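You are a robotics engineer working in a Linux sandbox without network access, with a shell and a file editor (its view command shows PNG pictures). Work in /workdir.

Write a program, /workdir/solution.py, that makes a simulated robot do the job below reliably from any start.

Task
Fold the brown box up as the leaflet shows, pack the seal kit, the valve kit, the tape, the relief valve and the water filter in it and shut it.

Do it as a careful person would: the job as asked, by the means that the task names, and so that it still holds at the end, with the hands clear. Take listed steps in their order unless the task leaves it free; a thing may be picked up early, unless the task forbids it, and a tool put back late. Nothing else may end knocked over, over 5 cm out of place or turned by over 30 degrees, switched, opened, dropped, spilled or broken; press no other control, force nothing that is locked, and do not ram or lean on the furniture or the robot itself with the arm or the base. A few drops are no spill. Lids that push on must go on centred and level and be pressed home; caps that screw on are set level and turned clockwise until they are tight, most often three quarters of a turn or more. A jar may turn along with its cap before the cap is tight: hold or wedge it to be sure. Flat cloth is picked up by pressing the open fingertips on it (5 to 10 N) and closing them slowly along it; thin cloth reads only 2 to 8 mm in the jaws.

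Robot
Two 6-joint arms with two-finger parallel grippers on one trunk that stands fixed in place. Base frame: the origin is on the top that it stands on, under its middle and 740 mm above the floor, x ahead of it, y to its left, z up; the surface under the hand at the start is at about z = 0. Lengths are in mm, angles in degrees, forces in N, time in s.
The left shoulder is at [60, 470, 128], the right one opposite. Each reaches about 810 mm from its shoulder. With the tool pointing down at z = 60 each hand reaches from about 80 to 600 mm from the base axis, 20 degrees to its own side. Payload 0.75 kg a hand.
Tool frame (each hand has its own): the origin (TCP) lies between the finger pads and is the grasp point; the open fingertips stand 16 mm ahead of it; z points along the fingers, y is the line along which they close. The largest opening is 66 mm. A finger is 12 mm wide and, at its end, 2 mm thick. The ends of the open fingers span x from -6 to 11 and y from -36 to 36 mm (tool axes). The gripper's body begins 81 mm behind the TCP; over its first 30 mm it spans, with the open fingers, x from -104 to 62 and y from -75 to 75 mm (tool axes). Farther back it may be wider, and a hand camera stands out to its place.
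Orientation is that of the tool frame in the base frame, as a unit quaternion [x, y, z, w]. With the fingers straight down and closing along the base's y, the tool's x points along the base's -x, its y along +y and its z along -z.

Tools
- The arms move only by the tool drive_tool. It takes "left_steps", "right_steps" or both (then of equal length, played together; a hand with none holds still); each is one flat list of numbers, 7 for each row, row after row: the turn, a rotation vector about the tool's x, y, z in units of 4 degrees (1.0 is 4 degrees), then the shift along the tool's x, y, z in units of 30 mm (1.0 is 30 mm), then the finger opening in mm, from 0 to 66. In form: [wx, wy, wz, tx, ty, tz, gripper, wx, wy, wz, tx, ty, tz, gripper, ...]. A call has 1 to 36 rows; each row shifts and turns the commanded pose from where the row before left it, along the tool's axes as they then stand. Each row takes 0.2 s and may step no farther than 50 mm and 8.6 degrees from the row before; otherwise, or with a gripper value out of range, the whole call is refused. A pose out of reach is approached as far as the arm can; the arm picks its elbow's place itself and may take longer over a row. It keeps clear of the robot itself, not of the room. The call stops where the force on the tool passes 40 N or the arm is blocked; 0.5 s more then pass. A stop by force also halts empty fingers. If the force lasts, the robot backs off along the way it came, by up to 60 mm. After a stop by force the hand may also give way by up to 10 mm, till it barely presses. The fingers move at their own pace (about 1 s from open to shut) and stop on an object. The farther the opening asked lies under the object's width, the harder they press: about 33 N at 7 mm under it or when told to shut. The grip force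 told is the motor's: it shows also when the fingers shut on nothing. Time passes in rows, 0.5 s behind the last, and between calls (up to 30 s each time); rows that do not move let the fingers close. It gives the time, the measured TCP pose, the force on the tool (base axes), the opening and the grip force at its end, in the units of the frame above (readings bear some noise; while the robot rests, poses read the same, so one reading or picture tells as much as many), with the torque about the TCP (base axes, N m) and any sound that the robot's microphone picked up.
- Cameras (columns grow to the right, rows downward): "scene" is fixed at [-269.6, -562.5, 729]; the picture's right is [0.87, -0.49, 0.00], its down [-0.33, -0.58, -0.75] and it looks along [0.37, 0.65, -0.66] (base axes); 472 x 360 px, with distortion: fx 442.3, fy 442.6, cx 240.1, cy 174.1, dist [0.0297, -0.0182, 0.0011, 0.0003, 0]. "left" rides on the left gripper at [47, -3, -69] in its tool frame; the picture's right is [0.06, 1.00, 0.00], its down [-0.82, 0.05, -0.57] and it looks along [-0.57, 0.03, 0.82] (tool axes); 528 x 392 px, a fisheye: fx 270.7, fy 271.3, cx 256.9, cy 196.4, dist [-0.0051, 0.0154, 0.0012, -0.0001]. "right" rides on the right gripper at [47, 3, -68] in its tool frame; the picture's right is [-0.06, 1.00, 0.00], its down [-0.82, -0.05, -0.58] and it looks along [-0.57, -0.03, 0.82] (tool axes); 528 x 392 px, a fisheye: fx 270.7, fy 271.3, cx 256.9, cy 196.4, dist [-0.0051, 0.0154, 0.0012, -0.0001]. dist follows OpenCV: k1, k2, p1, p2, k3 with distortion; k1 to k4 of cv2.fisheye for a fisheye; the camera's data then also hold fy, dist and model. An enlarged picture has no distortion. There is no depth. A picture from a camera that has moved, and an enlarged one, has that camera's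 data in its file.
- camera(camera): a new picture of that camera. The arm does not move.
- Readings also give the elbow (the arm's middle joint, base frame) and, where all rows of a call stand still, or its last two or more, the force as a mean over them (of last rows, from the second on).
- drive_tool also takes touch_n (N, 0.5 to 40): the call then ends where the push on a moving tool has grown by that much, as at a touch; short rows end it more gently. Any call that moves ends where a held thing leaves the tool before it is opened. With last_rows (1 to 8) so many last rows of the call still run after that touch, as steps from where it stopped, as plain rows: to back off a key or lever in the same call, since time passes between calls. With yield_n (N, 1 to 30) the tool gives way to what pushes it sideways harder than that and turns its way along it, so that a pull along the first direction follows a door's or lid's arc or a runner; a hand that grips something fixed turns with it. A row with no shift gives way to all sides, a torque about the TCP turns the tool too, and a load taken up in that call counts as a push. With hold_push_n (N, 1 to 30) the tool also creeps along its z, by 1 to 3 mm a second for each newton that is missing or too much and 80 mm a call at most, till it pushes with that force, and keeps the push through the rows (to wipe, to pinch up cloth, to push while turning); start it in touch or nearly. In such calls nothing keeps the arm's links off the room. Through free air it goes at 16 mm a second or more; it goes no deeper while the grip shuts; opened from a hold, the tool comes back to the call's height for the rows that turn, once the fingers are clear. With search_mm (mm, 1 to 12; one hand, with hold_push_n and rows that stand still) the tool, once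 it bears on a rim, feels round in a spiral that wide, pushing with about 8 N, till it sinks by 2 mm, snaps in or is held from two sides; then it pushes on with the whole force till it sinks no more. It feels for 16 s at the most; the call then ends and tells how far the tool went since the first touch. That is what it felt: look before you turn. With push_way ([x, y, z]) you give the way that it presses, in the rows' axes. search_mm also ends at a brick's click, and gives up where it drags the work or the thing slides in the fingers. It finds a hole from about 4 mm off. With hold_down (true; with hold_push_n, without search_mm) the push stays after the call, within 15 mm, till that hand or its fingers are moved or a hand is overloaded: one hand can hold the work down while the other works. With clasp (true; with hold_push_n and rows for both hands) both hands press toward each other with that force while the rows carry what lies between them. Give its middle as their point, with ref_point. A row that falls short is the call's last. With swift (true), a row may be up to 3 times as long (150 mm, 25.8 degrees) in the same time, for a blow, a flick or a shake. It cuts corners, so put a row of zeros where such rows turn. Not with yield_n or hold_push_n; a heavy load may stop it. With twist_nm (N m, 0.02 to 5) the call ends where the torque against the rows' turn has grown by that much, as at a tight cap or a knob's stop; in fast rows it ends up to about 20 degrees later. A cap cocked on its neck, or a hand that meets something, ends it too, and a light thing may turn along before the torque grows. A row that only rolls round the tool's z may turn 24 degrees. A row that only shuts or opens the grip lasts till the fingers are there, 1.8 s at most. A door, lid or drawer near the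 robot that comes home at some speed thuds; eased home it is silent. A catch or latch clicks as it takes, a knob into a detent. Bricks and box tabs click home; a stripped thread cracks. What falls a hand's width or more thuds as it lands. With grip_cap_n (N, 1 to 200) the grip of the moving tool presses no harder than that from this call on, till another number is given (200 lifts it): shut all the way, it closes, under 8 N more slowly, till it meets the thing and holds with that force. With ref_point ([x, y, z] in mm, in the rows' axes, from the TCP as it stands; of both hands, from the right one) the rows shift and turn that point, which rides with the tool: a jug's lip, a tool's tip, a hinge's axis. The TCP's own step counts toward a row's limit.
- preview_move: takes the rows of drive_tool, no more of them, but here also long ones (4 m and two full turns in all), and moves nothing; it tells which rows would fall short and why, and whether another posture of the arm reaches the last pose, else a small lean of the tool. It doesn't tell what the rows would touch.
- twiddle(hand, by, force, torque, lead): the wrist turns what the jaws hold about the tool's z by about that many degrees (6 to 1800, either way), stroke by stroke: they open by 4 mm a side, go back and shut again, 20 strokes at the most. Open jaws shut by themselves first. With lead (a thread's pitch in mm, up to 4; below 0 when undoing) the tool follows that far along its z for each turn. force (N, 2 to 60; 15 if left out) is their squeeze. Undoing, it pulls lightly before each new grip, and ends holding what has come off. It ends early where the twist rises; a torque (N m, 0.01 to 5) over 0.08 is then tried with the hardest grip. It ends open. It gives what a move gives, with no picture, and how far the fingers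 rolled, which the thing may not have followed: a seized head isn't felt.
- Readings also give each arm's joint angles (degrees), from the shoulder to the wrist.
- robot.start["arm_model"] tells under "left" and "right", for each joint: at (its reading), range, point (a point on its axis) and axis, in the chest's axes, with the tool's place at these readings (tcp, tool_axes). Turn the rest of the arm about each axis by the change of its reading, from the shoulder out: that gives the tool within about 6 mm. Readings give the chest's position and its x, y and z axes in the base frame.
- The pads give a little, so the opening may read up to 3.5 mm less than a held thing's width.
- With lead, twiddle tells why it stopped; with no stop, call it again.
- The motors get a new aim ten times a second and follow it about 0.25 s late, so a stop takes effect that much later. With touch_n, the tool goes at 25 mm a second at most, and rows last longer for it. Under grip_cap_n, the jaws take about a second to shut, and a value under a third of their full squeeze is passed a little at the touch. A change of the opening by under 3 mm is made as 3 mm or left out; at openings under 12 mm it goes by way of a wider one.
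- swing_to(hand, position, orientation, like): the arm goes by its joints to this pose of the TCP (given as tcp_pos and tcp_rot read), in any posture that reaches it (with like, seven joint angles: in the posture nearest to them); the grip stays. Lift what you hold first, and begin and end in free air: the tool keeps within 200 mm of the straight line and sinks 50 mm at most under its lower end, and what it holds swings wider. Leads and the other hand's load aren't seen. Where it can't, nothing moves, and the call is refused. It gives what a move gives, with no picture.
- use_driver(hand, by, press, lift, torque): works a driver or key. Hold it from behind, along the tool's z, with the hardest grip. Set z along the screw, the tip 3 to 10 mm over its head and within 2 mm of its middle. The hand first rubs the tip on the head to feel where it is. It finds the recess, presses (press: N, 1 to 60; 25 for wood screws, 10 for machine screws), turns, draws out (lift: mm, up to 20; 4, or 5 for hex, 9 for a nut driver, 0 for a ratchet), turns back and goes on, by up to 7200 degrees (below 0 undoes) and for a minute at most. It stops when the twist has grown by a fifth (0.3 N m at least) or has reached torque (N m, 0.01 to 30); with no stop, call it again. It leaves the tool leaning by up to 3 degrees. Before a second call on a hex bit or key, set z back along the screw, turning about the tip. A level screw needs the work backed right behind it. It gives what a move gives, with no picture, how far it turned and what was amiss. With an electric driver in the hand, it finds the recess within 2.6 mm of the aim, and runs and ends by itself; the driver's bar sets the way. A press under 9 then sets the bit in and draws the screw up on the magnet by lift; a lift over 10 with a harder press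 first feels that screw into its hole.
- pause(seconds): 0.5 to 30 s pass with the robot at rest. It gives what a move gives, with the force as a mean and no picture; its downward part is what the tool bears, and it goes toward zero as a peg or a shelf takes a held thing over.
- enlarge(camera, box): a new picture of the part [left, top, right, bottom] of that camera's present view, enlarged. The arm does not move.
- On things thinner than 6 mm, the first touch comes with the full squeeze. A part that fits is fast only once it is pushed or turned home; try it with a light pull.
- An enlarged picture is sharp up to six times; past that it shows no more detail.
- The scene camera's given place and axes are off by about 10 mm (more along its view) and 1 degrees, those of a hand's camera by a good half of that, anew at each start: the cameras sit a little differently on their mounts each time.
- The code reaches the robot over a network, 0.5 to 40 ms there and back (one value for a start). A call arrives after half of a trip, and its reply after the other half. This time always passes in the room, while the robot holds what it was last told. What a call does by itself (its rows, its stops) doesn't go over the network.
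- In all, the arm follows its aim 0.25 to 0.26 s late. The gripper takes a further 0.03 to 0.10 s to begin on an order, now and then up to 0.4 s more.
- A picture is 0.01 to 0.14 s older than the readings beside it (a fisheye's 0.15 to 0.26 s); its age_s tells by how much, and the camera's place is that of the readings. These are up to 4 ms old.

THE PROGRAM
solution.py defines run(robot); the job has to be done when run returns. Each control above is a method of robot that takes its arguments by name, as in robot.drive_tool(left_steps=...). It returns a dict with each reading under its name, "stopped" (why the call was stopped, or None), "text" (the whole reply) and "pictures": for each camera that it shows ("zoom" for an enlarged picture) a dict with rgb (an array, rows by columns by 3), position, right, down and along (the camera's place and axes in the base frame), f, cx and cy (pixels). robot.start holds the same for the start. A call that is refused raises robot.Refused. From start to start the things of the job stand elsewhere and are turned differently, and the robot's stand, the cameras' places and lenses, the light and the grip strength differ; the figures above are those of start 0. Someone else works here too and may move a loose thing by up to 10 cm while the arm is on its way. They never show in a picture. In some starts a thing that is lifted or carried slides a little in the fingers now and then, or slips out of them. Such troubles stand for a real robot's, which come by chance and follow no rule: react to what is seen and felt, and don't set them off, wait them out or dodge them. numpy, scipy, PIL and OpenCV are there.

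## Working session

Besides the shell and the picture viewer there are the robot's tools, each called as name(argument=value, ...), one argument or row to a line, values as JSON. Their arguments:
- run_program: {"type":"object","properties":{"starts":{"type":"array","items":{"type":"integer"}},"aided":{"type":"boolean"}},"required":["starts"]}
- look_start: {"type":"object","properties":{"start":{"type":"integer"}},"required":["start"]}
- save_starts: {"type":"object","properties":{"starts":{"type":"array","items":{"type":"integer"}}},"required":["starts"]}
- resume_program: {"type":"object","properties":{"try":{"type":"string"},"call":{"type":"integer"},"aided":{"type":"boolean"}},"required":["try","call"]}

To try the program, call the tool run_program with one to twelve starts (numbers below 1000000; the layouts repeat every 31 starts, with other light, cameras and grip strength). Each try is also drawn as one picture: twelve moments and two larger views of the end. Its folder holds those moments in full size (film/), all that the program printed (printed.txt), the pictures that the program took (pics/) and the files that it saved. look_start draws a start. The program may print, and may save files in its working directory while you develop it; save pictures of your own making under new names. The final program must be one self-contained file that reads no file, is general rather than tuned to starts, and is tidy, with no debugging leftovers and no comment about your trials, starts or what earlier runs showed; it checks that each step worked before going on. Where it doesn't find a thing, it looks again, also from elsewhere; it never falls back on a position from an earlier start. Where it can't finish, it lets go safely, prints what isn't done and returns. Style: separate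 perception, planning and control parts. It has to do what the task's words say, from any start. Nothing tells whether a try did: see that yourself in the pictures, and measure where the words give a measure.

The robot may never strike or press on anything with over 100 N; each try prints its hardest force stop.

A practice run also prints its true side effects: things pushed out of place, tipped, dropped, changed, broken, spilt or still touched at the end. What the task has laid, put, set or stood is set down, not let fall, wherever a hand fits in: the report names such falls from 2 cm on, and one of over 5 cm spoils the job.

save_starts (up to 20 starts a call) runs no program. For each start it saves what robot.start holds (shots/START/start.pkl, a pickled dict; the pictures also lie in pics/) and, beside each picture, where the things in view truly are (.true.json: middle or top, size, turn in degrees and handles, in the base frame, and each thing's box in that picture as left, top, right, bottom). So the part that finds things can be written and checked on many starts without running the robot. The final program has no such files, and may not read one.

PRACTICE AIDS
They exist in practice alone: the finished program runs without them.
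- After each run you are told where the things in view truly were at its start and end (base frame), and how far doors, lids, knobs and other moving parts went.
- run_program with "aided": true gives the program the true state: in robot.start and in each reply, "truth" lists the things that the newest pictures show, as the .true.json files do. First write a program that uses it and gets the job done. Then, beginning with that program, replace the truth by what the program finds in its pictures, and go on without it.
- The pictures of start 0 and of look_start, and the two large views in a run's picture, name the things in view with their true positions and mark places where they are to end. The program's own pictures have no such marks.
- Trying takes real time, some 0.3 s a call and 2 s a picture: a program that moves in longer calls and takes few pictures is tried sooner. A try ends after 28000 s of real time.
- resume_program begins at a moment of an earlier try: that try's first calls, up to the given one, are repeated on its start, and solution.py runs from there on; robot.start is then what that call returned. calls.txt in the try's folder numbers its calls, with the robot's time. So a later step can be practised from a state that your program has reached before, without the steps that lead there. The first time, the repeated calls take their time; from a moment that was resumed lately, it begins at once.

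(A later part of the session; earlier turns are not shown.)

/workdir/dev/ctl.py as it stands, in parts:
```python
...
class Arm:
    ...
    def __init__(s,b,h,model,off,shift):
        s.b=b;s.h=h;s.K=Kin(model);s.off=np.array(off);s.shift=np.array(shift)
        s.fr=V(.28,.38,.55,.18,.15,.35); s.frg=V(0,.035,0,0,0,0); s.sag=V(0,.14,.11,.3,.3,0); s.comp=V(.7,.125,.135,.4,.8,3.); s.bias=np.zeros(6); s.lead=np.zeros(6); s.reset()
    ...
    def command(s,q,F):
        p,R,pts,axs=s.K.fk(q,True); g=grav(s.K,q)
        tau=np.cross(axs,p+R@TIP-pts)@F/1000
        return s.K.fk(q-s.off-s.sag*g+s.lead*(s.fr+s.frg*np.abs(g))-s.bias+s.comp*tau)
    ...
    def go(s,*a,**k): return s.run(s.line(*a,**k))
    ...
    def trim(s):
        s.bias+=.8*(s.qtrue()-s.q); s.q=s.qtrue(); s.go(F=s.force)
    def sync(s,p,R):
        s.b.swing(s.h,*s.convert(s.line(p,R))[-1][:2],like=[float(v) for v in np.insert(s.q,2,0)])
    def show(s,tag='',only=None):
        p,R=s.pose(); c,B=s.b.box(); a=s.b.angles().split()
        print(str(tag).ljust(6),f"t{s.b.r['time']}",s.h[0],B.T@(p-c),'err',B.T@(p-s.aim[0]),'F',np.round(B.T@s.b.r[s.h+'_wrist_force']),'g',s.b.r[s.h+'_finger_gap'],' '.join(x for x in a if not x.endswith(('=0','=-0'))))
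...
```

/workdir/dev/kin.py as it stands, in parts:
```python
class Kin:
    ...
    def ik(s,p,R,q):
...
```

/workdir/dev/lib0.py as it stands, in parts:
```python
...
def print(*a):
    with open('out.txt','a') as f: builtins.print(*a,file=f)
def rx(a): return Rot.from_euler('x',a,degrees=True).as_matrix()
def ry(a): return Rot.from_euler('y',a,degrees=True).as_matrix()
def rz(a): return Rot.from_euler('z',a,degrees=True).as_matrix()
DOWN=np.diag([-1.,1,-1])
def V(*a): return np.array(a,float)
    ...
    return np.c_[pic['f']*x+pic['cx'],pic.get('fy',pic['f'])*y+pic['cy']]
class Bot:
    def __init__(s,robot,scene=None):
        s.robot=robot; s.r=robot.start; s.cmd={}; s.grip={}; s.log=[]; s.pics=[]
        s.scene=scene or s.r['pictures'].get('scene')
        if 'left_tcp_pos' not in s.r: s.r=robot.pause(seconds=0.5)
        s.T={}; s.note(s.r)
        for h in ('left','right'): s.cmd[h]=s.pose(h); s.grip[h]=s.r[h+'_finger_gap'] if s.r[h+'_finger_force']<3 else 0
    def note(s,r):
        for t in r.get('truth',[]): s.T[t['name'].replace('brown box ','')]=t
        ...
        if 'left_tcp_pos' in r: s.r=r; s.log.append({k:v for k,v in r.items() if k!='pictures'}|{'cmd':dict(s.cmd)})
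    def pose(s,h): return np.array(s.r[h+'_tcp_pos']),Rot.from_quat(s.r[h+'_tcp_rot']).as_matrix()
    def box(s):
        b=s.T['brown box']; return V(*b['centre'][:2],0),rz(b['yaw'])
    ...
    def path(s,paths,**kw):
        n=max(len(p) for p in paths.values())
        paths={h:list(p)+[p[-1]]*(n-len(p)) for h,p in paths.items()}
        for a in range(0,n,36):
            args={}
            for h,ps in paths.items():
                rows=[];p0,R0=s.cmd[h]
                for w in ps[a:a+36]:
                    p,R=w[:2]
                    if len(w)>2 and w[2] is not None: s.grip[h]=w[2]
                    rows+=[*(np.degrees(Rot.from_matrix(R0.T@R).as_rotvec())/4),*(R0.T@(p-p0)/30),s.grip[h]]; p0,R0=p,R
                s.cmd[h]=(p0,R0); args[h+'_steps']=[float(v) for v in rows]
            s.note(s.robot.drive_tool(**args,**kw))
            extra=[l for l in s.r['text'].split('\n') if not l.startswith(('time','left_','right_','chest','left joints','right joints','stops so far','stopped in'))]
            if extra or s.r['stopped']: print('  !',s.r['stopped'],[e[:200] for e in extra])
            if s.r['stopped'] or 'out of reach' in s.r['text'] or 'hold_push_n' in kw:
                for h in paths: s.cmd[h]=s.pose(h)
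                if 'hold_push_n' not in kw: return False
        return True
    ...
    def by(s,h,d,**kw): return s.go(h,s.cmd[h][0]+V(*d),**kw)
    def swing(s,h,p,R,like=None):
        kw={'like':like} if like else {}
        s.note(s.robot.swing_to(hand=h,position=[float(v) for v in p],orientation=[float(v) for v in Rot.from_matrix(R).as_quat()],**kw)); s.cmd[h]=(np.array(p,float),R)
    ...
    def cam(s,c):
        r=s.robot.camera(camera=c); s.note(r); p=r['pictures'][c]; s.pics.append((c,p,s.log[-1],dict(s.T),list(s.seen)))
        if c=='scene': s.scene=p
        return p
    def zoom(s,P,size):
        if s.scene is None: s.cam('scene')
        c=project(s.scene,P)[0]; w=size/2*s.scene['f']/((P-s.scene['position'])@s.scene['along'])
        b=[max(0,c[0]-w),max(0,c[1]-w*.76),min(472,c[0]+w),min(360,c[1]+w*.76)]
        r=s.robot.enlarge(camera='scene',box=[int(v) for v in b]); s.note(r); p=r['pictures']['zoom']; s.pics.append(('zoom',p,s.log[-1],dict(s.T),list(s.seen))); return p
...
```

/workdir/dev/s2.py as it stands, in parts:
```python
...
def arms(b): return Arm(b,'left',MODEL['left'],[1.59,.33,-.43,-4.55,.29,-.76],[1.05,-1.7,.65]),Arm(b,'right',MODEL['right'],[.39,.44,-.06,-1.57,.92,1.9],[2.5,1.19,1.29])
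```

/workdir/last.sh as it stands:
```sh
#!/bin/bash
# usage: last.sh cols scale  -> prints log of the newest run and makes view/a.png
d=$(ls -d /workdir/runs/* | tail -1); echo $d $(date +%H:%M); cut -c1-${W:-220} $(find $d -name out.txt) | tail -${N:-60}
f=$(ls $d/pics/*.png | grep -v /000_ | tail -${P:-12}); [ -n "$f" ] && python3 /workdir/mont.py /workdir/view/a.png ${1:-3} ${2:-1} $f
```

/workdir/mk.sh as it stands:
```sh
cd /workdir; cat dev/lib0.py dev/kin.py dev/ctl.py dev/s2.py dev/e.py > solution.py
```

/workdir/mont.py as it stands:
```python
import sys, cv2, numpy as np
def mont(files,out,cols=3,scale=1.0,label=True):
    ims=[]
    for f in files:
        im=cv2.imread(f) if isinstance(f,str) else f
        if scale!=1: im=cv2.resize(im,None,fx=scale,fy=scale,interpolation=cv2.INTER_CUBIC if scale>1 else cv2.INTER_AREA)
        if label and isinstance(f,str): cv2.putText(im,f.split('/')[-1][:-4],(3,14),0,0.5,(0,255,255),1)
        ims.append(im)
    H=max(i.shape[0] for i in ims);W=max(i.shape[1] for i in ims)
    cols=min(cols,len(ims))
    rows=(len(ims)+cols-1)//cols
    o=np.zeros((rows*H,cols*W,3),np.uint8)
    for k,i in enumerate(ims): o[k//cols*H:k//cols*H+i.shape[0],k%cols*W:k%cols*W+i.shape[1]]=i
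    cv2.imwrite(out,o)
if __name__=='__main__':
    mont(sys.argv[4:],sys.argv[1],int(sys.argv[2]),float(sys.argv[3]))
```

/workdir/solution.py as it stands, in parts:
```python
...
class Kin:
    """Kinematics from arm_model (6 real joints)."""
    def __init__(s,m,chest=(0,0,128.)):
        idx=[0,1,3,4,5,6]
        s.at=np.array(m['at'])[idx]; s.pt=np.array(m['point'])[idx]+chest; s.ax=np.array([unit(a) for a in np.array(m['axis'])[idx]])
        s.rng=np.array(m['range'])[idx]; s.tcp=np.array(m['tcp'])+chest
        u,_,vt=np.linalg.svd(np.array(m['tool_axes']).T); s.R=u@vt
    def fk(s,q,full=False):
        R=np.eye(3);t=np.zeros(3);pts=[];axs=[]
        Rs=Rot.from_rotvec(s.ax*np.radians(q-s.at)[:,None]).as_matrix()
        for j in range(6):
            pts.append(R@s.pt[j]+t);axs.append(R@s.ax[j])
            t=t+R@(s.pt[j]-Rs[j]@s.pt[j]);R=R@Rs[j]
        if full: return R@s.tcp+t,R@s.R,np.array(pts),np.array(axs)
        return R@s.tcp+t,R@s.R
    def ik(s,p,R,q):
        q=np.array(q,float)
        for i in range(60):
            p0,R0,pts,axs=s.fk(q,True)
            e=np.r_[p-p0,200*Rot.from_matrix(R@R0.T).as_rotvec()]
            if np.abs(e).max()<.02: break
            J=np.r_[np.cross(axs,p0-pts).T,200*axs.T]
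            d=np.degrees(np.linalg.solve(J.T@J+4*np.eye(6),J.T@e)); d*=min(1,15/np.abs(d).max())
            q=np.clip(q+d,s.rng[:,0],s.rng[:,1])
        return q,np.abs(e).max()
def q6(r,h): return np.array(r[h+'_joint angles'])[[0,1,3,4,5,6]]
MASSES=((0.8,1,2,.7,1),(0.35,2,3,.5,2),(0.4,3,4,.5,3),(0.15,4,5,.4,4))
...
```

run_program(
  starts=[2],
  aided=true,
)

```text
start 2: the program ran to its end; ended at 54 s after 35 calls; force stops 0; side effects: kit box is still touched; picture: runs/014_start2/film.png
truly, at the start (base frame, mm): brown box middle [186.0, -96.0, 2.0], turned -165.0 degrees; seal kit middle [210.0, 186.0, 22.0], turned 177.0 degrees; brown box inside top [186.0, -98.0, 3.0], turned -165.0 degrees; valve kit middle [212.0, 286.0, 22.0], turned -178.0 degrees; tape middle [110.0, 189.0, 21.0], turned 89.0 degrees; relief valve middle [107.0, 289.0, 23.0], turned 89.0 degrees; water filter middle [21.0, 241.0, 23.0], turned 179.0 degrees; brown box lid flap middle [265.0, -395.0, 2.0], turned to 0.0 degrees (shut 90.0, open 0.0); brown box left lid wing middle [359.0, -272.0, 2.0], turned to 0.0 degrees (shut 90.0, open 0.0); brown box lid middle [240.0, -300.0, 2.0], turned to -0.0 degrees (shut 90.0, open 0.0); brown box right lid wing middle [123.0, -335.0, 2.0], turned to 0.0 degrees (shut 90.0, open 0.0); brown box left back ear middle [342.0, -166.0, 2.0], turned to 0.0 degrees (shut 90.0, open 0.0); brown box back wall middle [214.0, -201.0, 2.0], turned to -0.0 degrees (shut 90.0, open 0.0); spares board middle [126.0, 239.0, 6.0], turned 89.0 degrees; brown box right back ear middle [85.0, -234.0, 2.0], turned to 0.0 degrees (shut 90.0, open 0.0)
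truly, at the end (base frame, mm): brown box middle [185.0, -95.0, 2.0], turned -165.0 degrees; seal kit middle [210.0, 186.0, 22.0], turned 177.0 degrees; brown box inside top [185.0, -96.0, 3.0], turned -165.0 degrees; valve kit middle [212.0, 286.0, 22.0], turned -178.0 degrees; tape middle [110.0, 189.0, 21.0], turned 89.0 degrees; relief valve middle [107.0, 289.0, 23.0], turned 89.0 degrees; brown box front wall middle [157.0, 10.0, 2.0], turned to 0.0 degrees (shut 90.0, open 0.0); brown box left side middle [313.0, -61.0, 2.0], turned to 1.2 degrees (shut 90.0, open 0.0); brown box back wall middle [212.0, -199.0, 2.0], turned to 0.0 degrees (shut 90.0, open 0.0); brown box wall top middle [149.0, 39.0, 2.0], turned to -0.0 degrees (shut 90.0, open 0.0); brown box right side middle [56.0, -129.0, 2.0], turned to 0.0 degrees (shut 90.0, open 0.0); brown box left front ear middle [286.0, 43.0, 2.0], turned to -0.0 degrees (shut 90.0, open 0.0); brown box left back ear middle [341.0, -165.0, 2.0], turned to 0.0 degrees (shut 90.0, open 0.0); brown box inner wall middle [142.0, 67.0, 2.0], turned to -0.0 degrees (shut 90.0, open 0.0); brown box right front ear middle [29.0, -25.0, 2.0], turned to 0.0 degrees (shut 90.0, open 0.0); brown box right back ear middle [84.0, -233.0, 2.0], turned to 0.0 degrees (shut 90.0, open 0.0)
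truly, parts that move: brown box lid flap turns from 90 (shut) to 0 (open) degrees: 0 at the start, 0 to 0 on the way, 0 at the end; brown box left lid wing turns from 90 (shut) to 0 (open) degrees: 0 at the start, 0 to 0 on the way, 0 at the end; brown box lid turns from 90 (shut) to 0 (open) degrees: -0 at the start, -0 to -0 on the way, -0 at the end; brown box right lid wing turns from 90 (shut) to 0 (open) degrees: 0 at the start, 0 to 0 on the way, 0 at the end; brown box left back ear turns from 90 (shut) to 0 (open) degrees: 0 at the start, 0 to 0 on the way, 0 at the end; brown box back wall turns from 90 (shut) to 0 (open) degrees: -0 at the start, -0 to -0 on the way, 0 at the end; brown box right back ear turns from 90 (shut) to 0 (open) degrees: 0 at the start, 0 to 0 on the way, 0 at the end; brown box left front ear turns from 90 (shut) to 0 (open) degrees: -0 at the start, -0 to -0 on the way, -0 at the end
```

```bash
cd /workdir && P=6 N=50 ./last.sh 3 1
```

```text
/workdir/runs/014_start2 09:10
F      t9.1 l [ 0.2  1.2 14.5] err [0.2 1.2 0.5] F [ 0. -7.  2.] g 65.9 box[186, -96, 2],-165,t0
F      t11.2 l [ 0.9 -0.6  6.1] err [ 0.9 -0.6 -0.4] F [ 0.  4. 12.] g 65.9 box[186, -96, 2],-165,t0
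== t8
       t16.9 r [-168.6   -1.    10.1] err [-0.6 -1.   0.1] F [8. 6. 0.] g 0.0 box[186, -95, 2],-165,t0
down   t18.1 r [-164.1   -0.4    1.2] err [ 0.9 -0.4 -0.8] F [-1. -1.  2.] g 0.0 box[186, -95, 2],-165,t0
edge   t19.2 r [-160.9    0.1   -0.1] err [ 0.1  0.1 -1.6] F [-9. -7. -2.] g 0.0 box[186, -95, 2],-165,t0
push   t20.3 r [-160.5   -0.2    0.8] err [ 1.5 -0.5 -0.7] F [-15.  -7.   0.] g 0.0 box[185, -95, 2],-165,t0 ls=1
       t20.3 l [ 0.1 -0.2  6.3] err [ 0.8 -1.5 -0.2] F [ 1.  3. 13.] g 65.9 box[185, -95, 2],-165,t0 ls=1
2      t21.2 r [-156.8   -0.7    4.3] err [ 5.1 -1.   0.9] F [-1.  0. -2.] g 0.0 box[185, -95, 2],-165,t0 ls=1
4      t22.2 r [-148.7   -9.1    4.8] err [13.2 -9.4 -0.4] F [ 0.  1. -4.] g 0.0 box[185, -95, 2],-165,t0 ls=1
6      t23.1 r [-148.4   -8.9    5.5] err [13.2 -9.2 -1.5] F [ 0.  0. -4.] g 0.0 box[185, -95, 2],-165,t0 ls=1
8      t24.0 r [-148.1   -8.6    6.6] err [13.4 -8.9 -2.3] F [-1.  0. -5.] g 0.0 box[185, -95, 2],-165,t0 ls=1
10     t24.9 r [-148.    -8.4    8.2] err [13.1 -8.7 -2.5] F [-0. -0. -4.] g 0.0 box[185, -95, 2],-165,t0 ls=1
15     t26.3 r [-148.3   -8.8   12.4] err [11.9 -9.1 -2.8] F [ 0.  1. -4.] g 0.0 box[185, -95, 2],-165,t0 ls=1
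20     t27.6 r [-146.9   -7.7   18.1] err [11.8 -7.9 -1.5] F [-5. -3. -2.] g 0.0 box[185, -95, 2],-165,t0 ls=1
30     t29.5 r [-143.6   -5.6   22.6] err [11.3 -5.8 -5.4] F [-6. -6. -2.] g 0.0 box[185, -95, 2],-165,t0 ls=1
45     t32.1 r [-136.8   -3.6   34. ] err [ 9.6 -3.8 -5. ] F [-8. -6. -3.] g 0.0 box[185, -95, 2],-165,t0 ls=1
60     t34.6 r [-129.    -2.4   41.4] err [ 6.5 -2.6 -6. ] F [-9. -7.  0.] g 0.0 box[185, -95, 2],-165,t0 ls=1
75     t37.2 r [-118.6   -1.2   47.1] err [ 4.1 -1.3 -5.6] F [-9. -6. -1.] g 0.0 box[185, -95, 2],-165,t0 ls=1
90     t39.7 r [-108.4    0.9   48.1] err [ 0.6  0.9 -6.4] F [-8. -6. -0.] g 0.0 box[185, -95, 2],-165,t0 ls=1
off    t40.9 r [-108.6    0.1   77.2] err [ 0.3 -0.  -2.3] F [-1.  1. -3.] g 0.0 box[185, -95, 2],-165,t0 ls=1
off    t43.0 r [-184.1    1.    79.3] err [ 0.9  1.  -0.7] F [10.  6. -2.] g 0.0 box[185, -95, 2],-165,t0 ls=1
       t46.5 r [-184.9    0.7   79.7] err [ 0.1  0.7 -0.3] F [ 9.  7. -2.] g 0.0 box[185, -95, 2],-165,t0 ls=1
       t50.1 r [-185.4    0.7   79.8] err [-0.4  0.7 -0.2] F [ 7.  6. -1.] g 0.0 box[185, -95, 2],-165,t0 ls=1
       t53.6 r [-185.8    0.7   80. ] err [-0.8  0.7 -0. ] F [ 7.  4. -1.] g 0.0 box[185, -95, 2],-165,t0 ls=1
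real 113
```

```bash
cd /workdir && sed -i 's/R@TIP/R@s.tip/g; s/s.b=b;s.h=h;/s.b=b;s.h=h;s.tip=TIP;/' dev/ctl.py && cat >> dev/ctl.py <<'E'
def settip(A,t):
    p,R=A.aim; A.aim=(p+R@(V(*t)-A.tip),R); A.tip=V(*t)
E
cat > dev/e.py <<'E'
def exp(b):
    F,K=arms(b); c,B=V(186,-96,0),rz(-165.2)
    def W(*p):
        c,B=b.box(); return c+B@V(*p)
    F.sync(V(260,250,200),rz(-45)@DOWN); K.sync(V(260,-300,200),rz(45)@DOWN)
    RF=B@rz(90)@ry(-35)@DOWN
    F.go(W(20,0,60),RF,66); F.go(W(20,0,14),step=10); F.trim(); F.show('F')
    F.go(W(20,0,6.5),step=3); F.go(F=(0,0,-20),n=2); F.show('F')
    y=20
    for th in (60,45,30):
        R=B@ry(-th)@rz(-90)@DOWN
        sg=1 if R[2,1]<0 else -1
        settip(K,(3,sg*35,16))
        print('==',th)
        K.go(W(-175,y,40),R,66); K.go(W(-168,y,10),step=10); K.trim(); K.show()
        b.zoom(W(-130,0,20),300)
        K.go(W(-165,y,3.0),step=3); K.show('down')
        K.go(W(-163,y,1.0),step=2); K.show('edge')
        K.go(F=V(0,0,-5),n=2); K.show('press')
        for x in (-160,-155,-150,-145,-140):
            K.go(W(x,y,1),F=V(0,0,-5),step=2); K.show(x)
        b.cam('right')
        for z in (3,6,10,20):
            K.go(W(-145,y,z),step=3); K.show(z)
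        b.zoom(W(-130,0,20),300)
        K.go(W(-185,y,30),step=10); K.show('off')
E
./mk.sh
```

```text
(no output)
```

run_program(
  starts=[2],
  aided=true,
)

```text
start 2: the program crashed; ended at 11 s after 8 calls; force stops 0; side effects: kit box is still touched; picture: runs/015_start2/film.png
truly, at the start (base frame, mm): brown box middle [186.0, -96.0, 2.0], turned -165.0 degrees; seal kit middle [210.0, 186.0, 22.0], turned 177.0 degrees; brown box inside top [186.0, -98.0, 3.0], turned -165.0 degrees; valve kit middle [212.0, 286.0, 22.0], turned -178.0 degrees; tape middle [110.0, 189.0, 21.0], turned 89.0 degrees; relief valve middle [107.0, 289.0, 23.0], turned 89.0 degrees; water filter middle [21.0, 241.0, 23.0], turned 179.0 degrees; brown box lid flap middle [265.0, -395.0, 2.0], turned to 0.0 degrees (shut 90.0, open 0.0); brown box left lid wing middle [359.0, -272.0, 2.0], turned to 0.0 degrees (shut 90.0, open 0.0); brown box lid middle [240.0, -300.0, 2.0], turned to -0.0 degrees (shut 90.0, open 0.0); brown box right lid wing middle [123.0, -335.0, 2.0], turned to 0.0 degrees (shut 90.0, open 0.0); brown box left back ear middle [342.0, -166.0, 2.0], turned to 0.0 degrees (shut 90.0, open 0.0); brown box back wall middle [214.0, -201.0, 2.0], turned to -0.0 degrees (shut 90.0, open 0.0); spares board middle [126.0, 239.0, 6.0], turned 89.0 degrees; brown box right back ear middle [85.0, -234.0, 2.0], turned to 0.0 degrees (shut 90.0, open 0.0)
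truly, at the end (base frame, mm): brown box middle [186.0, -95.0, 2.0], turned -165.0 degrees; seal kit middle [210.0, 186.0, 22.0], turned 177.0 degrees; brown box inside top [186.0, -97.0, 3.0], turned -165.0 degrees; valve kit middle [212.0, 286.0, 22.0], turned -178.0 degrees; tape middle [110.0, 189.0, 21.0], turned 89.0 degrees; relief valve middle [107.0, 289.0, 23.0], turned 89.0 degrees; water filter middle [21.0, 241.0, 23.0], turned 179.0 degrees; brown box front wall middle [158.0, 9.0, 2.0], turned to 0.0 degrees (shut 90.0, open 0.0); brown box right side middle [57.0, -130.0, 2.0], turned to 0.0 degrees (shut 90.0, open 0.0); brown box back wall middle [214.0, -200.0, 2.0], turned to 0.0 degrees (shut 90.0, open 0.0); brown box wall top middle [150.0, 38.0, 2.0], turned to -0.0 degrees (shut 90.0, open 0.0); brown box right front ear middle [30.0, -26.0, 2.0], turned to 0.0 degrees (shut 90.0, open 0.0); brown box left side middle [314.0, -61.0, 2.0], turned to 0.0 degrees (shut 90.0, open 0.0); brown box right back ear middle [85.0, -233.0, 2.0], turned to 0.0 degrees (shut 90.0, open 0.0); brown box inner wall middle [143.0, 67.0, 2.0], turned to -0.0 degrees (shut 90.0, open 0.0); brown box left front ear middle [287.0, 43.0, 2.0], turned to -0.0 degrees (shut 90.0, open 0.0)
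truly, parts that move: brown box lid flap turns from 90 (shut) to 0 (open) degrees: 0 at the start, 0 to 0 on the way, 0 at the end; brown box left lid wing turns from 90 (shut) to 0 (open) degrees: 0 at the start, 0 to 0 on the way, 0 at the end; brown box lid turns from 90 (shut) to 0 (open) degrees: -0 at the start, -0 to -0 on the way, -0 at the end; brown box right lid wing turns from 90 (shut) to 0 (open) degrees: 0 at the start, 0 to 0 on the way, 0 at the end; brown box left back ear turns from 90 (shut) to 0 (open) degrees: 0 at the start, 0 to 0 on the way, 0 at the end; brown box back wall turns from 90 (shut) to 0 (open) degrees: -0 at the start, -0 to -0 on the way, 0 at the end; brown box right back ear turns from 90 (shut) to 0 (open) degrees: 0 at the start, 0 to 0 on the way, 0 at the end; brown box left front ear turns from 90 (shut) to 0 (open) degrees: -0 at the start, -0 to -0 on the way, -0 at the end
Traceback (most recent call last):
  File "solution.py", line 89, in run
    try: exp(b)
         ~~~^^^
  File "solution.py", line 178, in exp
    K.go(W(-175,y,40),R,66); K.go(W(-168,y,10),step=10); K.trim(); K.show()
    ~~~~^^^^^^^^^^^^^^^^^^^
  File "solution.py", line 150, in go
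    def go(s,*a,**k): return s.run(s.line(*a,**k))
                             ~~~~~^^^^^^^^^^^^^^^^
  File "solution.py", line 149, in run
    def run(s,ws,**kw): return s.b.path({s.h:s.convert(ws)},**kw)
                               ~~~~~~~~^^^^^^^^^^^^^^^^^^^^^^^^^^
  File "solution.py", line 58, in path
    s.note(s.robot.drive_tool(**args,**kw))
           ~~~~~~~~~~~~~~~~~~^^^^^^^^^^^^^
Refused: row 13 steps farther than a row can; nothing moved
```

```bash
cd /workdir && P=9 N=50 ./last.sh 3 1
```

```text
/workdir/runs/015_start2 09:11
F      t9.3 l [20.6  0.6 14.9] err [0.6 0.6 0.9] F [-1. -7.  0.] g 65.9 box[186, -96, 2],-165,t0
F      t11.3 l [21.  -0.7  6.1] err [ 0.7 -1.6 -0.4] F [ 1.  2. 12.] g 65.9 box[186, -95, 2],-165,t0
== 60
  IK fail right [ 349.4 -105.6   62.9] 9.3 [ 42.4  58.1  34.6  33.3 126.  -41.1]
  IK fail right [354.8 -87.3  51.4] 37.2 [ 42.8  70.    4.6  42.8 126.  -32.6]
  IK fail right [360.2 -69.   40. ] 52.7 [ 43.5  70.    4.6  41.6 126.  -38.5]
real 19
```

```bash
cd /workdir && cat > dev/e.py <<'E'
def exp(b):
    F,K=arms(b); c,B=V(186,-96,0),rz(-165.2)
    def W(*p):
        c,B=b.box(); return c+B@V(*p)
    F.sync(V(260,250,200),rz(-45)@DOWN); K.sync(V(260,-300,200),rz(45)@DOWN)
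    RK=B@rz(-90)@ry(-35)@DOWN
    K.go(W(0,-30,60),RK,66); K.go(W(0,-30,14),step=10); K.trim(); K.show('K')
    K.go(W(0,-30,7.5),step=3); K.go(F=(0,0,-20),n=2); K.show('K')
    x=0
    for th in (60,45,30,15):
        R=B@rx(th)@rz(180)@DOWN
        sg=1 if R[2,1]<0 else -1
        settip(F,(3,sg*35,16))
        print('==',th)
        F.go(W(x,-207,40),R,66); F.go(W(x,-200,10),step=10); F.trim(); F.show()
        if th==60: b.zoom(W(0,-150,20),300)
        F.go(W(x,-198,2.0),step=3); F.show('down')
        F.go(W(x,-196,0),step=2); F.show('edge')
        F.go(F=V(0,0,-4),n=2); F.show('press')
        for y in (-192,-187,-182,-177,-172):
            F.go(W(x,y,0),F=V(0,0,-4),step=2); F.show(y)
        b.cam('left')
        for z in (3,6,10):
            F.go(W(x,-177,z),step=3); F.show(z)
        b.zoom(W(0,-150,20),300)
        F.go(W(x,-215,20),step=10); F.show('off')
E
./mk.sh
```

```text
(no output)
```

run_program(
  starts=[2],
  aided=true,
)

```text
start 2: the program crashed; ended at 10 s after 8 calls; force stops 0; side effects: kit box is still touched; picture: runs/016_start2/film.png
truly, at the start (base frame, mm): brown box middle [186.0, -96.0, 2.0], turned -165.0 degrees; seal kit middle [210.0, 186.0, 22.0], turned 177.0 degrees; brown box inside top [186.0, -98.0, 3.0], turned -165.0 degrees; valve kit middle [212.0, 286.0, 22.0], turned -178.0 degrees; tape middle [110.0, 189.0, 21.0], turned 89.0 degrees; relief valve middle [107.0, 289.0, 23.0], turned 89.0 degrees; water filter middle [21.0, 241.0, 23.0], turned 179.0 degrees; brown box lid flap middle [265.0, -395.0, 2.0], turned to 0.0 degrees (shut 90.0, open 0.0); brown box left lid wing middle [359.0, -272.0, 2.0], turned to 0.0 degrees (shut 90.0, open 0.0); brown box lid middle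 [240.0, -300.0, 2.0], turned to -0.0 degrees (shut 90.0, open 0.0); brown box right lid wing middle [123.0, -335.0, 2.0], turned to 0.0 degrees (shut 90.0, open 0.0); brown box left back ear middle [342.0, -166.0, 2.0], turned to 0.0 degrees (shut 90.0, open 0.0); brown box back wall middle [214.0, -201.0, 2.0], turned to -0.0 degrees (shut 90.0, open 0.0); spares board middle [126.0, 239.0, 6.0], turned 89.0 degrees; brown box right back ear middle [85.0, -234.0, 2.0], turned to 0.0 degrees (shut 90.0, open 0.0)
truly, at the end (base frame, mm): brown box middle [186.0, -96.0, 2.0], turned -165.0 degrees; seal kit middle [210.0, 186.0, 22.0], turned 177.0 degrees; brown box inside top [186.0, -98.0, 3.0], turned -165.0 degrees; valve kit middle [212.0, 286.0, 22.0], turned -178.0 degrees; tape middle [110.0, 189.0, 21.0], turned 89.0 degrees; relief valve middle [107.0, 289.0, 23.0], turned 89.0 degrees; water filter middle [21.0, 241.0, 23.0], turned 179.0 degrees; brown box front wall middle [158.0, 8.0, 2.0], turned to 0.0 degrees (shut 90.0, open 0.0); brown box wall top middle [150.0, 37.0, 2.0], turned to 0.0 degrees (shut 90.0, open 0.0); brown box back wall middle [214.0, -201.0, 2.0], turned to 0.0 degrees (shut 90.0, open 0.0); brown box left side middle [315.0, -62.0, 2.0], turned to 0.0 degrees (shut 90.0, open 0.0); brown box right side middle [57.0, -130.0, 2.0], turned to 0.0 degrees (shut 90.0, open 0.0); brown box inner wall middle [143.0, 66.0, 2.0], turned to -0.0 degrees (shut 90.0, open 0.0); brown box left front ear middle [287.0, 42.0, 2.0], turned to 0.0 degrees (shut 90.0, open 0.0); brown box right front ear middle [30.0, -26.0, 2.0], turned to 0.0 degrees (shut 90.0, open 0.0); brown box left back ear middle [342.0, -166.0, 2.0], turned to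 0.0 degrees (shut 90.0, open 0.0)
truly, parts that move: brown box lid flap turns from 90 (shut) to 0 (open) degrees: 0 at the start, 0 to 0 on the way, 0 at the end; brown box left lid wing turns from 90 (shut) to 0 (open) degrees: 0 at the start, 0 to 0 on the way, 0 at the end; brown box lid turns from 90 (shut) to 0 (open) degrees: -0 at the start, -0 to -0 on the way, -0 at the end; brown box right lid wing turns from 90 (shut) to 0 (open) degrees: 0 at the start, 0 to 0 on the way, 0 at the end; brown box left back ear turns from 90 (shut) to 0 (open) degrees: 0 at the start, 0 to 0 on the way, 0 at the end; brown box back wall turns from 90 (shut) to 0 (open) degrees: -0 at the start, -0 to -0 on the way, 0 at the end; brown box right back ear turns from 90 (shut) to 0 (open) degrees: 0 at the start, 0 to 0 on the way, 0 at the end; brown box left front ear turns from 90 (shut) to 0 (open) degrees: -0 at the start, -0 to -0 on the way, 0 at the end
Traceback (most recent call last):
  File "solution.py", line 89, in run
    try: exp(b)
         ~~~^^^
  File "solution.py", line 178, in exp
    F.go(W(x,-207,40),R,66); F.go(W(x,-200,10),step=10); F.trim(); F.show()
    ~~~~^^^^^^^^^^^^^^^^^^^
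  File "solution.py", line 150, in go
    def go(s,*a,**k): return s.run(s.line(*a,**k))
                             ~~~~~^^^^^^^^^^^^^^^^
  File "solution.py", line 149, in run
    def run(s,ws,**kw): return s.b.path({s.h:s.convert(ws)},**kw)
                               ~~~~~~~~^^^^^^^^^^^^^^^^^^^^^^^^^^
  File "solution.py", line 58, in path
    s.note(s.robot.drive_tool(**args,**kw))
           ~~~~~~~~~~~~~~~~~~^^^^^^^^^^^^^
Refused: row 14 steps farther than a row can; nothing moved
```

```bash
cd /workdir && P=9 N=70 ./last.sh 3 1
```

```text
/workdir/runs/016_start2 09:13
K      t8.4 r [ -1.2 -30.2  14. ] err [-1.2 -0.2  0. ] F [ 1.  2. -3.] g 65.9 box[186, -96, 2],-165,t0
K      t10.4 r [ -1.3 -28.9   6.8] err [-1.3  1.1 -0.7] F [ 0. -2. 11.] g 65.9 box[186, -96, 2],-165,t0
== 60
  IK fail left [132.4 103.9  40. ] 46.6 [ 81.1  -3.4 151.7 175.   28.7 -96.4]
real 13
```

```bash
cd /workdir && cat >> dev/ctl.py <<'E'
def best(A,p,R):
    P=p-A.shift-R@A.tip; out=[]
    d=P-A.K.pt[0]; az=np.degrees(np.arctan2(d[1],d[0]))*A.K.ax[0][2]
    for q4,q5 in((0,60),(0,-40),(80,50),(-80,50),(80,-50),(-80,-50)):
        for q6_ in(-90,90):
            q,e=A.K.ik(P,R,V(az,10,100,q4,q5,q6_))
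            if e<.5: out.append((abs(q[3])+.3*abs(q[5]),q))
    return min(out,key=lambda a:a[0])[1]
def jump(A,p,R):
    A.q=best(A,p,R); A.lead[:]=0; A.aim=(p,R); A.force=np.zeros(3); print('jump',A.q)
    A.b.swing(A.h,*A.command(A.q,A.force),like=[float(v) for v in np.insert(A.q,2,0)])
E
sed -i 's/F.go(W(x,-207,40),R,66);/jump(F,W(x,-207,70),R);/; s/F.go(W(x,-215,20),step=10)/F.go(W(x,-215,20),step=10); F.by((0,0,50))/' dev/e.py; ./mk.sh
```

```text
(no output)
```

run_program(
  starts=[2],
  aided=true,
)

```text
start 2: the program crashed; ended at 30 s after 28 calls; force stops 13, the hardest at 56 N; side effects: none; picture: runs/017_start2/film.png
truly, at the start (base frame, mm): brown box middle [186.0, -96.0, 2.0], turned -165.0 degrees; seal kit middle [210.0, 186.0, 22.0], turned 177.0 degrees; brown box inside top [186.0, -98.0, 3.0], turned -165.0 degrees; valve kit middle [212.0, 286.0, 22.0], turned -178.0 degrees; tape middle [110.0, 189.0, 21.0], turned 89.0 degrees; relief valve middle [107.0, 289.0, 23.0], turned 89.0 degrees; water filter middle [21.0, 241.0, 23.0], turned 179.0 degrees; brown box lid flap middle [265.0, -395.0, 2.0], turned to 0.0 degrees (shut 90.0, open 0.0); brown box left lid wing middle [359.0, -272.0, 2.0], turned to 0.0 degrees (shut 90.0, open 0.0); brown box lid middle [240.0, -300.0, 2.0], turned to -0.0 degrees (shut 90.0, open 0.0); brown box right lid wing middle [123.0, -335.0, 2.0], turned to 0.0 degrees (shut 90.0, open 0.0); brown box left back ear middle [342.0, -166.0, 2.0], turned to 0.0 degrees (shut 90.0, open 0.0); brown box back wall middle [214.0, -201.0, 2.0], turned to -0.0 degrees (shut 90.0, open 0.0); spares board middle [126.0, 239.0, 6.0], turned 89.0 degrees; brown box right back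 ear middle [85.0, -234.0, 2.0], turned to 0.0 degrees (shut 90.0, open 0.0)
truly, at the end (base frame, mm): brown box middle [186.0, -96.0, 2.0], turned -165.0 degrees; seal kit middle [210.0, 186.0, 22.0], turned 177.0 degrees; brown box inside top [186.0, -98.0, 3.0], turned -165.0 degrees; valve kit middle [212.0, 286.0, 22.0], turned -178.0 degrees; tape middle [108.0, 186.0, 21.0], turned 90.0 degrees; relief valve middle [107.0, 288.0, 23.0], turned 89.0 degrees; water filter middle [21.0, 240.0, 23.0], turned 179.0 degrees; brown box front wall middle [158.0, 8.0, 2.0], turned to 0.0 degrees (shut 90.0, open 0.0); brown box inner wall middle [143.0, 66.0, 2.0], turned to -0.0 degrees (shut 90.0, open 0.0); brown box wall top middle [151.0, 37.0, 2.0], turned to -0.0 degrees (shut 90.0, open 0.0); brown box back wall middle [214.0, -201.0, 2.0], turned to 0.0 degrees (shut 90.0, open 0.0); brown box left side middle [315.0, -62.0, 2.0], turned to 0.0 degrees (shut 90.0, open 0.0); brown box right side middle [57.0, -131.0, 2.0], turned to 0.0 degrees (shut 90.0, open 0.0); brown box left front ear middle [287.0, 42.0, 2.0], turned to 0.0 degrees (shut 90.0, open 0.0); brown box right front ear middle [30.0, -27.0, 2.0], turned to 0.0 degrees (shut 90.0, open 0.0); spares board middle [126.0, 238.0, 6.0], turned 89.0 degrees
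truly, parts that move: brown box lid flap turns from 90 (shut) to 0 (open) degrees: 0 at the start, 0 to 0 on the way, 0 at the end; brown box left lid wing turns from 90 (shut) to 0 (open) degrees: 0 at the start, 0 to 0 on the way, 0 at the end; brown box lid turns from 90 (shut) to 0 (open) degrees: -0 at the start, -0 to -0 on the way, -0 at the end; brown box right lid wing turns from 90 (shut) to 0 (open) degrees: 0 at the start, 0 to 0 on the way, 0 at the end; brown box left back ear turns from 90 (shut) to 0 (open) degrees: 0 at the start, 0 to 0 on the way, 0 at the end; brown box back wall turns from 90 (shut) to 0 (open) degrees: -0 at the start, -0 to -0 on the way, 0 at the end; brown box right back ear turns from 90 (shut) to 0 (open) degrees: 0 at the start, 0 to 0 on the way, 0 at the end; brown box left front ear turns from 90 (shut) to 0 (open) degrees: -0 at the start, -0 to -0 on the way, 0 at the end
Traceback (most recent call last):
  File "solution.py", line 89, in run
    try: exp(b)
         ~~~^^^
  File "solution.py", line 189, in exp
    jump(F,W(x,-207,70),R); F.go(W(x,-200,10),step=10); F.trim(); F.show()
                            ~~~~^^^^^^^^^^^^^^^^^^^^^^
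  File "solution.py", line 150, in go
    def go(s,*a,**k): return s.run(s.line(*a,**k))
                             ~~~~~^^^^^^^^^^^^^^^^
  File "solution.py", line 149, in run
    def run(s,ws,**kw): return s.b.path({s.h:s.convert(ws)},**kw)
                               ~~~~~~~~^^^^^^^^^^^^^^^^^^^^^^^^^^
  File "solution.py", line 58, in path
    s.note(s.robot.drive_tool(**args,**kw))
           ~~~~~~~~~~~~~~~~~~^^^^^^^^^^^^^
Refused: row 4 steps farther than a row can; nothing moved
```

```bash
cd /workdir && P=9 N=70 ./last.sh 3 1
```

```text
/workdir/runs/017_start2 09:15
K      t8.3 r [ -0.5 -29.9  13.8] err [-0.5  0.1 -0.2] F [ 1.  2. -4.] g 65.9 box[186, -96, 2],-165,t0
K      t10.3 r [ -1.3 -28.6   6.7] err [-1.3  1.4 -0.8] F [-0. -1.  9.] g 65.9 box[186, -96, 2],-165,t0
== 60
jump [ 81.1 -10.2 149.2  15.4 -19.5  78.3]
  ! stopped in row 7 (left hand): the force on the tool passed its limit at 47 N (the readings are from after the stop); the commanded pose is now the measured one []
  ! stopped in row 1 (left hand): the force on the tool passed its limit at 47 N (the readings are from after the stop); the commanded pose is now the measured one []
       t16.3 l [  -1.1 -199.7   22.4] err [-1.1  0.3 12.4] F [ 2. -3.  5.] g 65.9 box[186, -96, 2],-165,t0
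  ! stopped in row 2 (left hand): the force on the tool passed its limit at 48 N (the readings are from after the stop); the commanded pose is now the measured one []
down   t17.2 l [  -0.9 -195.7   24.4] err [-0.9  2.3 22.4] F [1. 1. 3.] g 65.9 box[186, -96, 2],-165,t0
  ! stopped in row 2 (left hand): the force on the tool passed its limit at 47 N (the readings are from after the stop); the commanded pose is now the measured one []
edge   t18.1 l [  -1.7 -193.8   25.5] err [-1.7  2.2 25.5] F [ 1. -1.  6.] g 65.9 box[186, -96, 2],-165,t0
  ! stopped in row 2 (left hand): the force on the tool passed its limit at 46 N (the readings are from after the stop); the commanded pose is now the measured one []
press  t19.1 l [  -1.4 -192.1   26.2] err [-1.4  3.9 26.2] F [ 1. -1.  5.] g 65.9 box[186, -96, 2],-165,t0
  ! stopped in row 2 (left hand): the force on the tool passed its limit at 46 N (the readings are from after the stop); the commanded pose is now the measured one []
-192   t20.0 l [  -1.3 -190.5   26.6] err [-1.3  1.5 26.6] F [ 1. -2.  6.] g 65.9 box[186, -96, 2],-165,t0
  ! stopped in row 2 (left hand): the force on the tool passed its limit at 46 N (the readings are from after the stop); the commanded pose is now the measured one []
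-187   t20.9 l [  -0.9 -188.6   26.8] err [-0.9 -1.6 26.8] F [ 2. -0.  4.] g 65.9 box[186, -96, 2],-165,t0
  ! stopped in row 2 (left hand): the force on the tool passed its limit at 49 N (the readings are from after the stop); the commanded pose is now the measured one []
-182   t21.8 l [  -0.1 -187.3   26.7] err [-0.1 -5.3 26.7] F [ 1. -1.  5.] g 65.9 box[186, -96, 2],-165,t0
  ! stopped in row 2 (left hand): the force on the tool passed its limit at 47 N (the readings are from after the stop); the commanded pose is now the measured one []
-177   t22.7 l [  -0.4 -185.6   26.7] err [-0.4 -8.6 26.7] F [-1. -0.  2.] g 65.9 box[186, -96, 2],-165,t0
  ! stopped in row 2 (left hand): the force on the tool passed its limit at 46 N (the readings are from after the stop); the commanded pose is now the measured one []
-172   t23.6 l [   0.7 -182.2   25.9] err [  0.7 -10.2  25.9] F [-0. -0.  2.] g 65.9 box[186, -96, 2],-165,t0
  ! stopped in row 2 (left hand): the force on the tool passed its limit at 56 N (the readings are from after the stop); the commanded pose is now the measured one []
3      t24.5 l [   0.  -179.9   26.2] err [ 0.  -2.9 23.2] F [-0.  1.  1.] g 65.9 box[186, -96, 2],-165,t0
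  ! stopped in row 1 (left hand): the force on the tool passed its limit at 56 N (the readings are from after the stop); the commanded pose is now the measured one []
6      t25.5 l [   0.5 -176.6   25.5] err [ 0.5  0.4 19.5] F [1. 3. 2.] g 65.9 box[186, -96, 2],-165,t0
  ! stopped in row 2 (left hand): the force on the tool passed its limit at 48 N (the readings are from after the stop); the commanded pose is now the measured one []
10     t26.5 l [  -0.8 -173.7   25.1] err [-0.8  3.3 15.1] F [ 1.  2. -0.] g 65.9 box[186, -96, 2],-165,t0
off    t28.8 l [   0.3 -209.8   67.4] err [ 0.3  5.2 -2.6] F [-0. -0. -4.] g 65.9 box[186, -96, 2],-165,t0
== 45
jump [ 80.1  -9.5 138.1 -28.    7.4 121.2]
  IK fail left [133.2 101.   44.3] 5.2 [ 80.1  -4.9 139.7 -83.7   3.4 175. ]
  IK fail left [133.5 100.1  35.7] 80.3 [  80.1   -3.3  140.  -114.1    3.7  175. ]
  IK fail left [133.7  99.1  27.1] 134.6 [  80.1   -1.6  140.4 -136.     4.9  175. ]
  IK fail left [134.   98.2  18.6] 165.9 [  80.1    0.1  140.7 -148.6    6.6  175. ]
  IK fail left [134.2  97.2  10. ] 184.3 [  80.1    1.9  140.9 -156.     8.4  175. ]
real 65
```

```bash
cd /workdir && python3 - <<'E'
s=open('dev/lib0.py').read()
s=s.replace("            if s.r['stopped'] or 'out of reach'","            if s.r['stopped'] and 'passed its limit' in s.r['stopped'] and 'touch_n' not in kw: raise Stop()\n            if s.r['stopped'] or 'out of reach'")
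s=s.replace("class Bot:","class Stop(Exception): pass\nclass Bot:")
s=s.replace("    try: exp(b)\n","    try: exp(b)\n    except Stop: print('STOPPED')\n")
open('dev/lib0.py','w').write(s)
E
cat > dry.py <<'E'
import sys,pickle,json,glob,os,numpy as np
from scipy.spatial.transform import Rotation as Rot
n=sys.argv[1]; os.makedirs('/tmp/dry',exist_ok=True)
st=pickle.load(open(f'/workdir/shots/{n}/start.pkl','rb')); tr={}
for f in glob.glob(f'/workdir/shots/{n}/pics/*.true.json'):
    d=json.load(open(f))
    for t in (d if isinstance(d,list) else d['things']): tr[t['name']]=t
st['truth']=list(tr.values())
G={}; exec(compile(open('/workdir/solution.py').read(),'solution.py','exec'),G)
os.chdir('/tmp/dry'); open('out.txt','w')
class R:
    class Refused(Exception): pass
    def __init__(s):
        s.start=st; s.r=dict(st); s.K={h:G['Kin'](st['arm_model'][h]) for h in('left','right')}
    def put(s,h,p,Rm,q=None):
        q,e=s.K[h].ik(p,Rm,G['q6'](s.r,h) if q is None else q)
        s.r[h+'_tcp_pos']=list(p); s.r[h+'_tcp_rot']=list(Rot.from_matrix(Rm).as_quat()); s.r[h+'_joint angles']=list(np.insert(q,2,0))
    def out(s): return dict(s.r,text='',stopped=None)
    def drive_tool(s,**k):
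        for h in('left','right'):
            for w in np.reshape(k.get(h+'_steps',[]),(-1,7)):
                assert np.linalg.norm(w[:3])*4<8.6 and np.linalg.norm(w[3:6])*30<50
                Rm=Rot.from_quat(s.r[h+'_tcp_rot']).as_matrix()
                s.put(h,np.array(s.r[h+'_tcp_pos'])+Rm@w[3:6]*30,Rm@Rot.from_rotvec(np.radians(w[:3]*4)).as_matrix()); s.r[h+'_finger_gap']=w[6]
        return s.out()
    def swing_to(s,hand,position,orientation,like=None):
        s.put(hand,np.array(position),Rot.from_quat(orientation).as_matrix(),None if like is None else np.delete(like,2)); return s.out()
    def pause(s,**k): return s.out()
    def camera(s,camera): return {'pictures':st['pictures'],'truth':st['truth']}
    def enlarge(s,**k): return {'pictures':{'zoom':st['pictures']['scene']},'truth':st['truth']}
try: G['run'](R())
finally: print(''.join(l for l in open('out.txt') if 'IK' in l or 'jump' in l or '==' in l)[:3000])
E
cat > dev/e.py <<'E'
def exp(b):
    F,K=arms(b); c,B=V(186,-96,0),rz(-165.2)
    def W(*p):
        c,B=b.box(); return c+B@V(*p)
    F.sync(V(260,250,200),rz(-45)@DOWN); K.sync(V(260,-300,200),rz(45)@DOWN)
    RF=B@rz(90)@ry(-35)@DOWN
    F.go(W(0,20,60),RF,66); F.go(W(0,20,14),step=10); F.trim(); F.show('F')
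    F.go(W(0,20,6.5),step=3); F.go(F=(0,0,-25),n=2); F.show('F')
    y=40
    for th in (40,25,12):
        R=B@ry(-th)@rz(180)@DOWN
        sg=1 if R[2,1]<0 else -1
        settip(K,(3,sg*35,16))
        print('==',th)
        jump(K,W(-175,y,70),R); K.go(W(-168,y,10),step=10); K.trim(); K.show()
        if th==40: b.zoom(W(-130,0,20),300)
        K.go(W(-165,y,3.0),step=3); K.show('down')
        K.go(W(-165,y,-1.0),step=2); K.show('edge')
        K.go(F=V(0,0,-4),n=2); K.show('press')
        for x in (-161,-157,-153,-149,-145):
            K.go(W(x,y,-1),F=V(0,0,-4),step=2); K.show(x)
        b.cam('right')
        for z in (0,3,6,10,20):
            K.go(W(-150,y,z),step=3); K.show(z)
        b.cam('right')
        K.go(W(-185,y,30),step=10); K.show('off'); K.by((0,0,40))
E
./mk.sh; python3 dry.py 2
```

```text
== 40
jump [ 40.4  59.5  29.9  20.1 126.   32.3]
  IK fail right [375.  -86.8  50. ] 6.4 [ 40.   66.   20.8  20.5 126.   32.9]
  IK fail right [375.  -86.8  70. ] 16.6 [ 40.   70.    8.   23.  126.   36.9]
== 25
jump [ 42.6  43.4  54.6  11.7 104.1  28.3]
== 12
jump [45.  33.2 69.8  6.  87.5 29.3]
```

```bash
cd /workdir && sed -i 's/R=B@ry(-th)@rz(180)@DOWN/R=B@ry(-th)@rz(-90)@DOWN/; s/(40,25,12)/(35,22,10)/; s/th==40/th==35/' dev/e.py; ./mk.sh; python3 dry.py 2
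```

```text
== 35
jump [ 45.9  49.4  43.   19.4 117.2 -54.6]
== 22
jump [ 48.5  37.7  61.3  12.1  99.4 -56.3]
== 10
jump [ 51.5  29.3  74.8   5.9  84.  -54.4]
```

run_program(
  starts=[2],
  aided=true,
)

```text
start 2: the program ran to its end; ended at 69 s after 68 calls; force stops 0; side effects: kit box is still touched; picture: runs/018_start2/film.png
truly, at the start (base frame, mm): brown box middle [186.0, -96.0, 2.0], turned -165.0 degrees; seal kit middle [210.0, 186.0, 22.0], turned 177.0 degrees; brown box inside top [186.0, -98.0, 3.0], turned -165.0 degrees; valve kit middle [212.0, 286.0, 22.0], turned -178.0 degrees; tape middle [110.0, 189.0, 21.0], turned 89.0 degrees; relief valve middle [107.0, 289.0, 23.0], turned 89.0 degrees; water filter middle [21.0, 241.0, 23.0], turned 179.0 degrees; brown box lid flap middle [265.0, -395.0, 2.0], turned to 0.0 degrees (shut 90.0, open 0.0); brown box left lid wing middle [359.0, -272.0, 2.0], turned to 0.0 degrees (shut 90.0, open 0.0); brown box lid middle [240.0, -300.0, 2.0], turned to -0.0 degrees (shut 90.0, open 0.0); brown box right lid wing middle [123.0, -335.0, 2.0], turned to 0.0 degrees (shut 90.0, open 0.0); brown box left back ear middle [342.0, -166.0, 2.0], turned to 0.0 degrees (shut 90.0, open 0.0); brown box back wall middle [214.0, -201.0, 2.0], turned to -0.0 degrees (shut 90.0, open 0.0); spares board middle [126.0, 239.0, 6.0], turned 89.0 degrees; brown box right back ear middle [85.0, -234.0, 2.0], turned to 0.0 degrees (shut 90.0, open 0.0)
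truly, at the end (base frame, mm): brown box middle [182.0, -96.0, 2.0], turned -166.0 degrees; seal kit middle [210.0, 186.0, 22.0], turned 177.0 degrees; brown box inside top [182.0, -97.0, 3.0], turned -166.0 degrees; valve kit middle [212.0, 286.0, 22.0], turned -178.0 degrees; tape middle [110.0, 189.0, 21.0], turned 89.0 degrees; relief valve middle [107.0, 289.0, 23.0], turned 89.0 degrees; water filter middle [21.0, 241.0, 23.0], turned 179.0 degrees; brown box left side middle [311.0, -64.0, 4.0], turned to 6.2 degrees (shut 90.0, open 0.0); brown box back wall middle [207.0, -201.0, 2.0], turned to 0.0 degrees (shut 90.0, open 0.0); brown box left back ear middle [336.0, -169.0, 4.0], turned to 0.0 degrees (shut 90.0, open 0.0); brown box front wall middle [157.0, 10.0, 2.0], turned to -0.0 degrees (shut 90.0, open 0.0); brown box right side middle [52.0, -127.0, 2.0], turned to 0.1 degrees (shut 90.0, open 0.0); brown box wall top middle [150.0, 39.0, 2.0], turned to -0.0 degrees (shut 90.0, open 0.0); brown box right back ear middle [78.0, -231.0, 2.0], turned to 0.1 degrees (shut 90.0, open 0.0); brown box left front ear middle [286.0, 40.0, 4.0], turned to -0.0 degrees (shut 90.0, open 0.0); brown box right front ear middle [27.0, -22.0, 2.0], turned to -0.0 degrees (shut 90.0, open 0.0)
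truly, parts that move: brown box lid flap turns from 90 (shut) to 0 (open) degrees: 0 at the start, 0 to 0 on the way, 0 at the end; brown box left lid wing turns from 90 (shut) to 0 (open) degrees: 0 at the start, 0 to 0 on the way, -0 at the end; brown box lid turns from 90 (shut) to 0 (open) degrees: -0 at the start, -0 to -0 on the way, -0 at the end; brown box right lid wing turns from 90 (shut) to 0 (open) degrees: 0 at the start, 0 to 0 on the way, 0 at the end; brown box left back ear turns from 90 (shut) to 0 (open) degrees: 0 at the start, 0 to 0 on the way, 0 at the end; brown box back wall turns from 90 (shut) to 0 (open) degrees: -0 at the start, -0 to -0 on the way, 0 at the end; brown box right back ear turns from 90 (shut) to 0 (open) degrees: 0 at the start, 0 to 0.1 on the way, 0.1 at the end; brown box left front ear turns from 90 (shut) to 0 (open) degrees: -0 at the start, -0 to -0 on the way, -0 at the end
```

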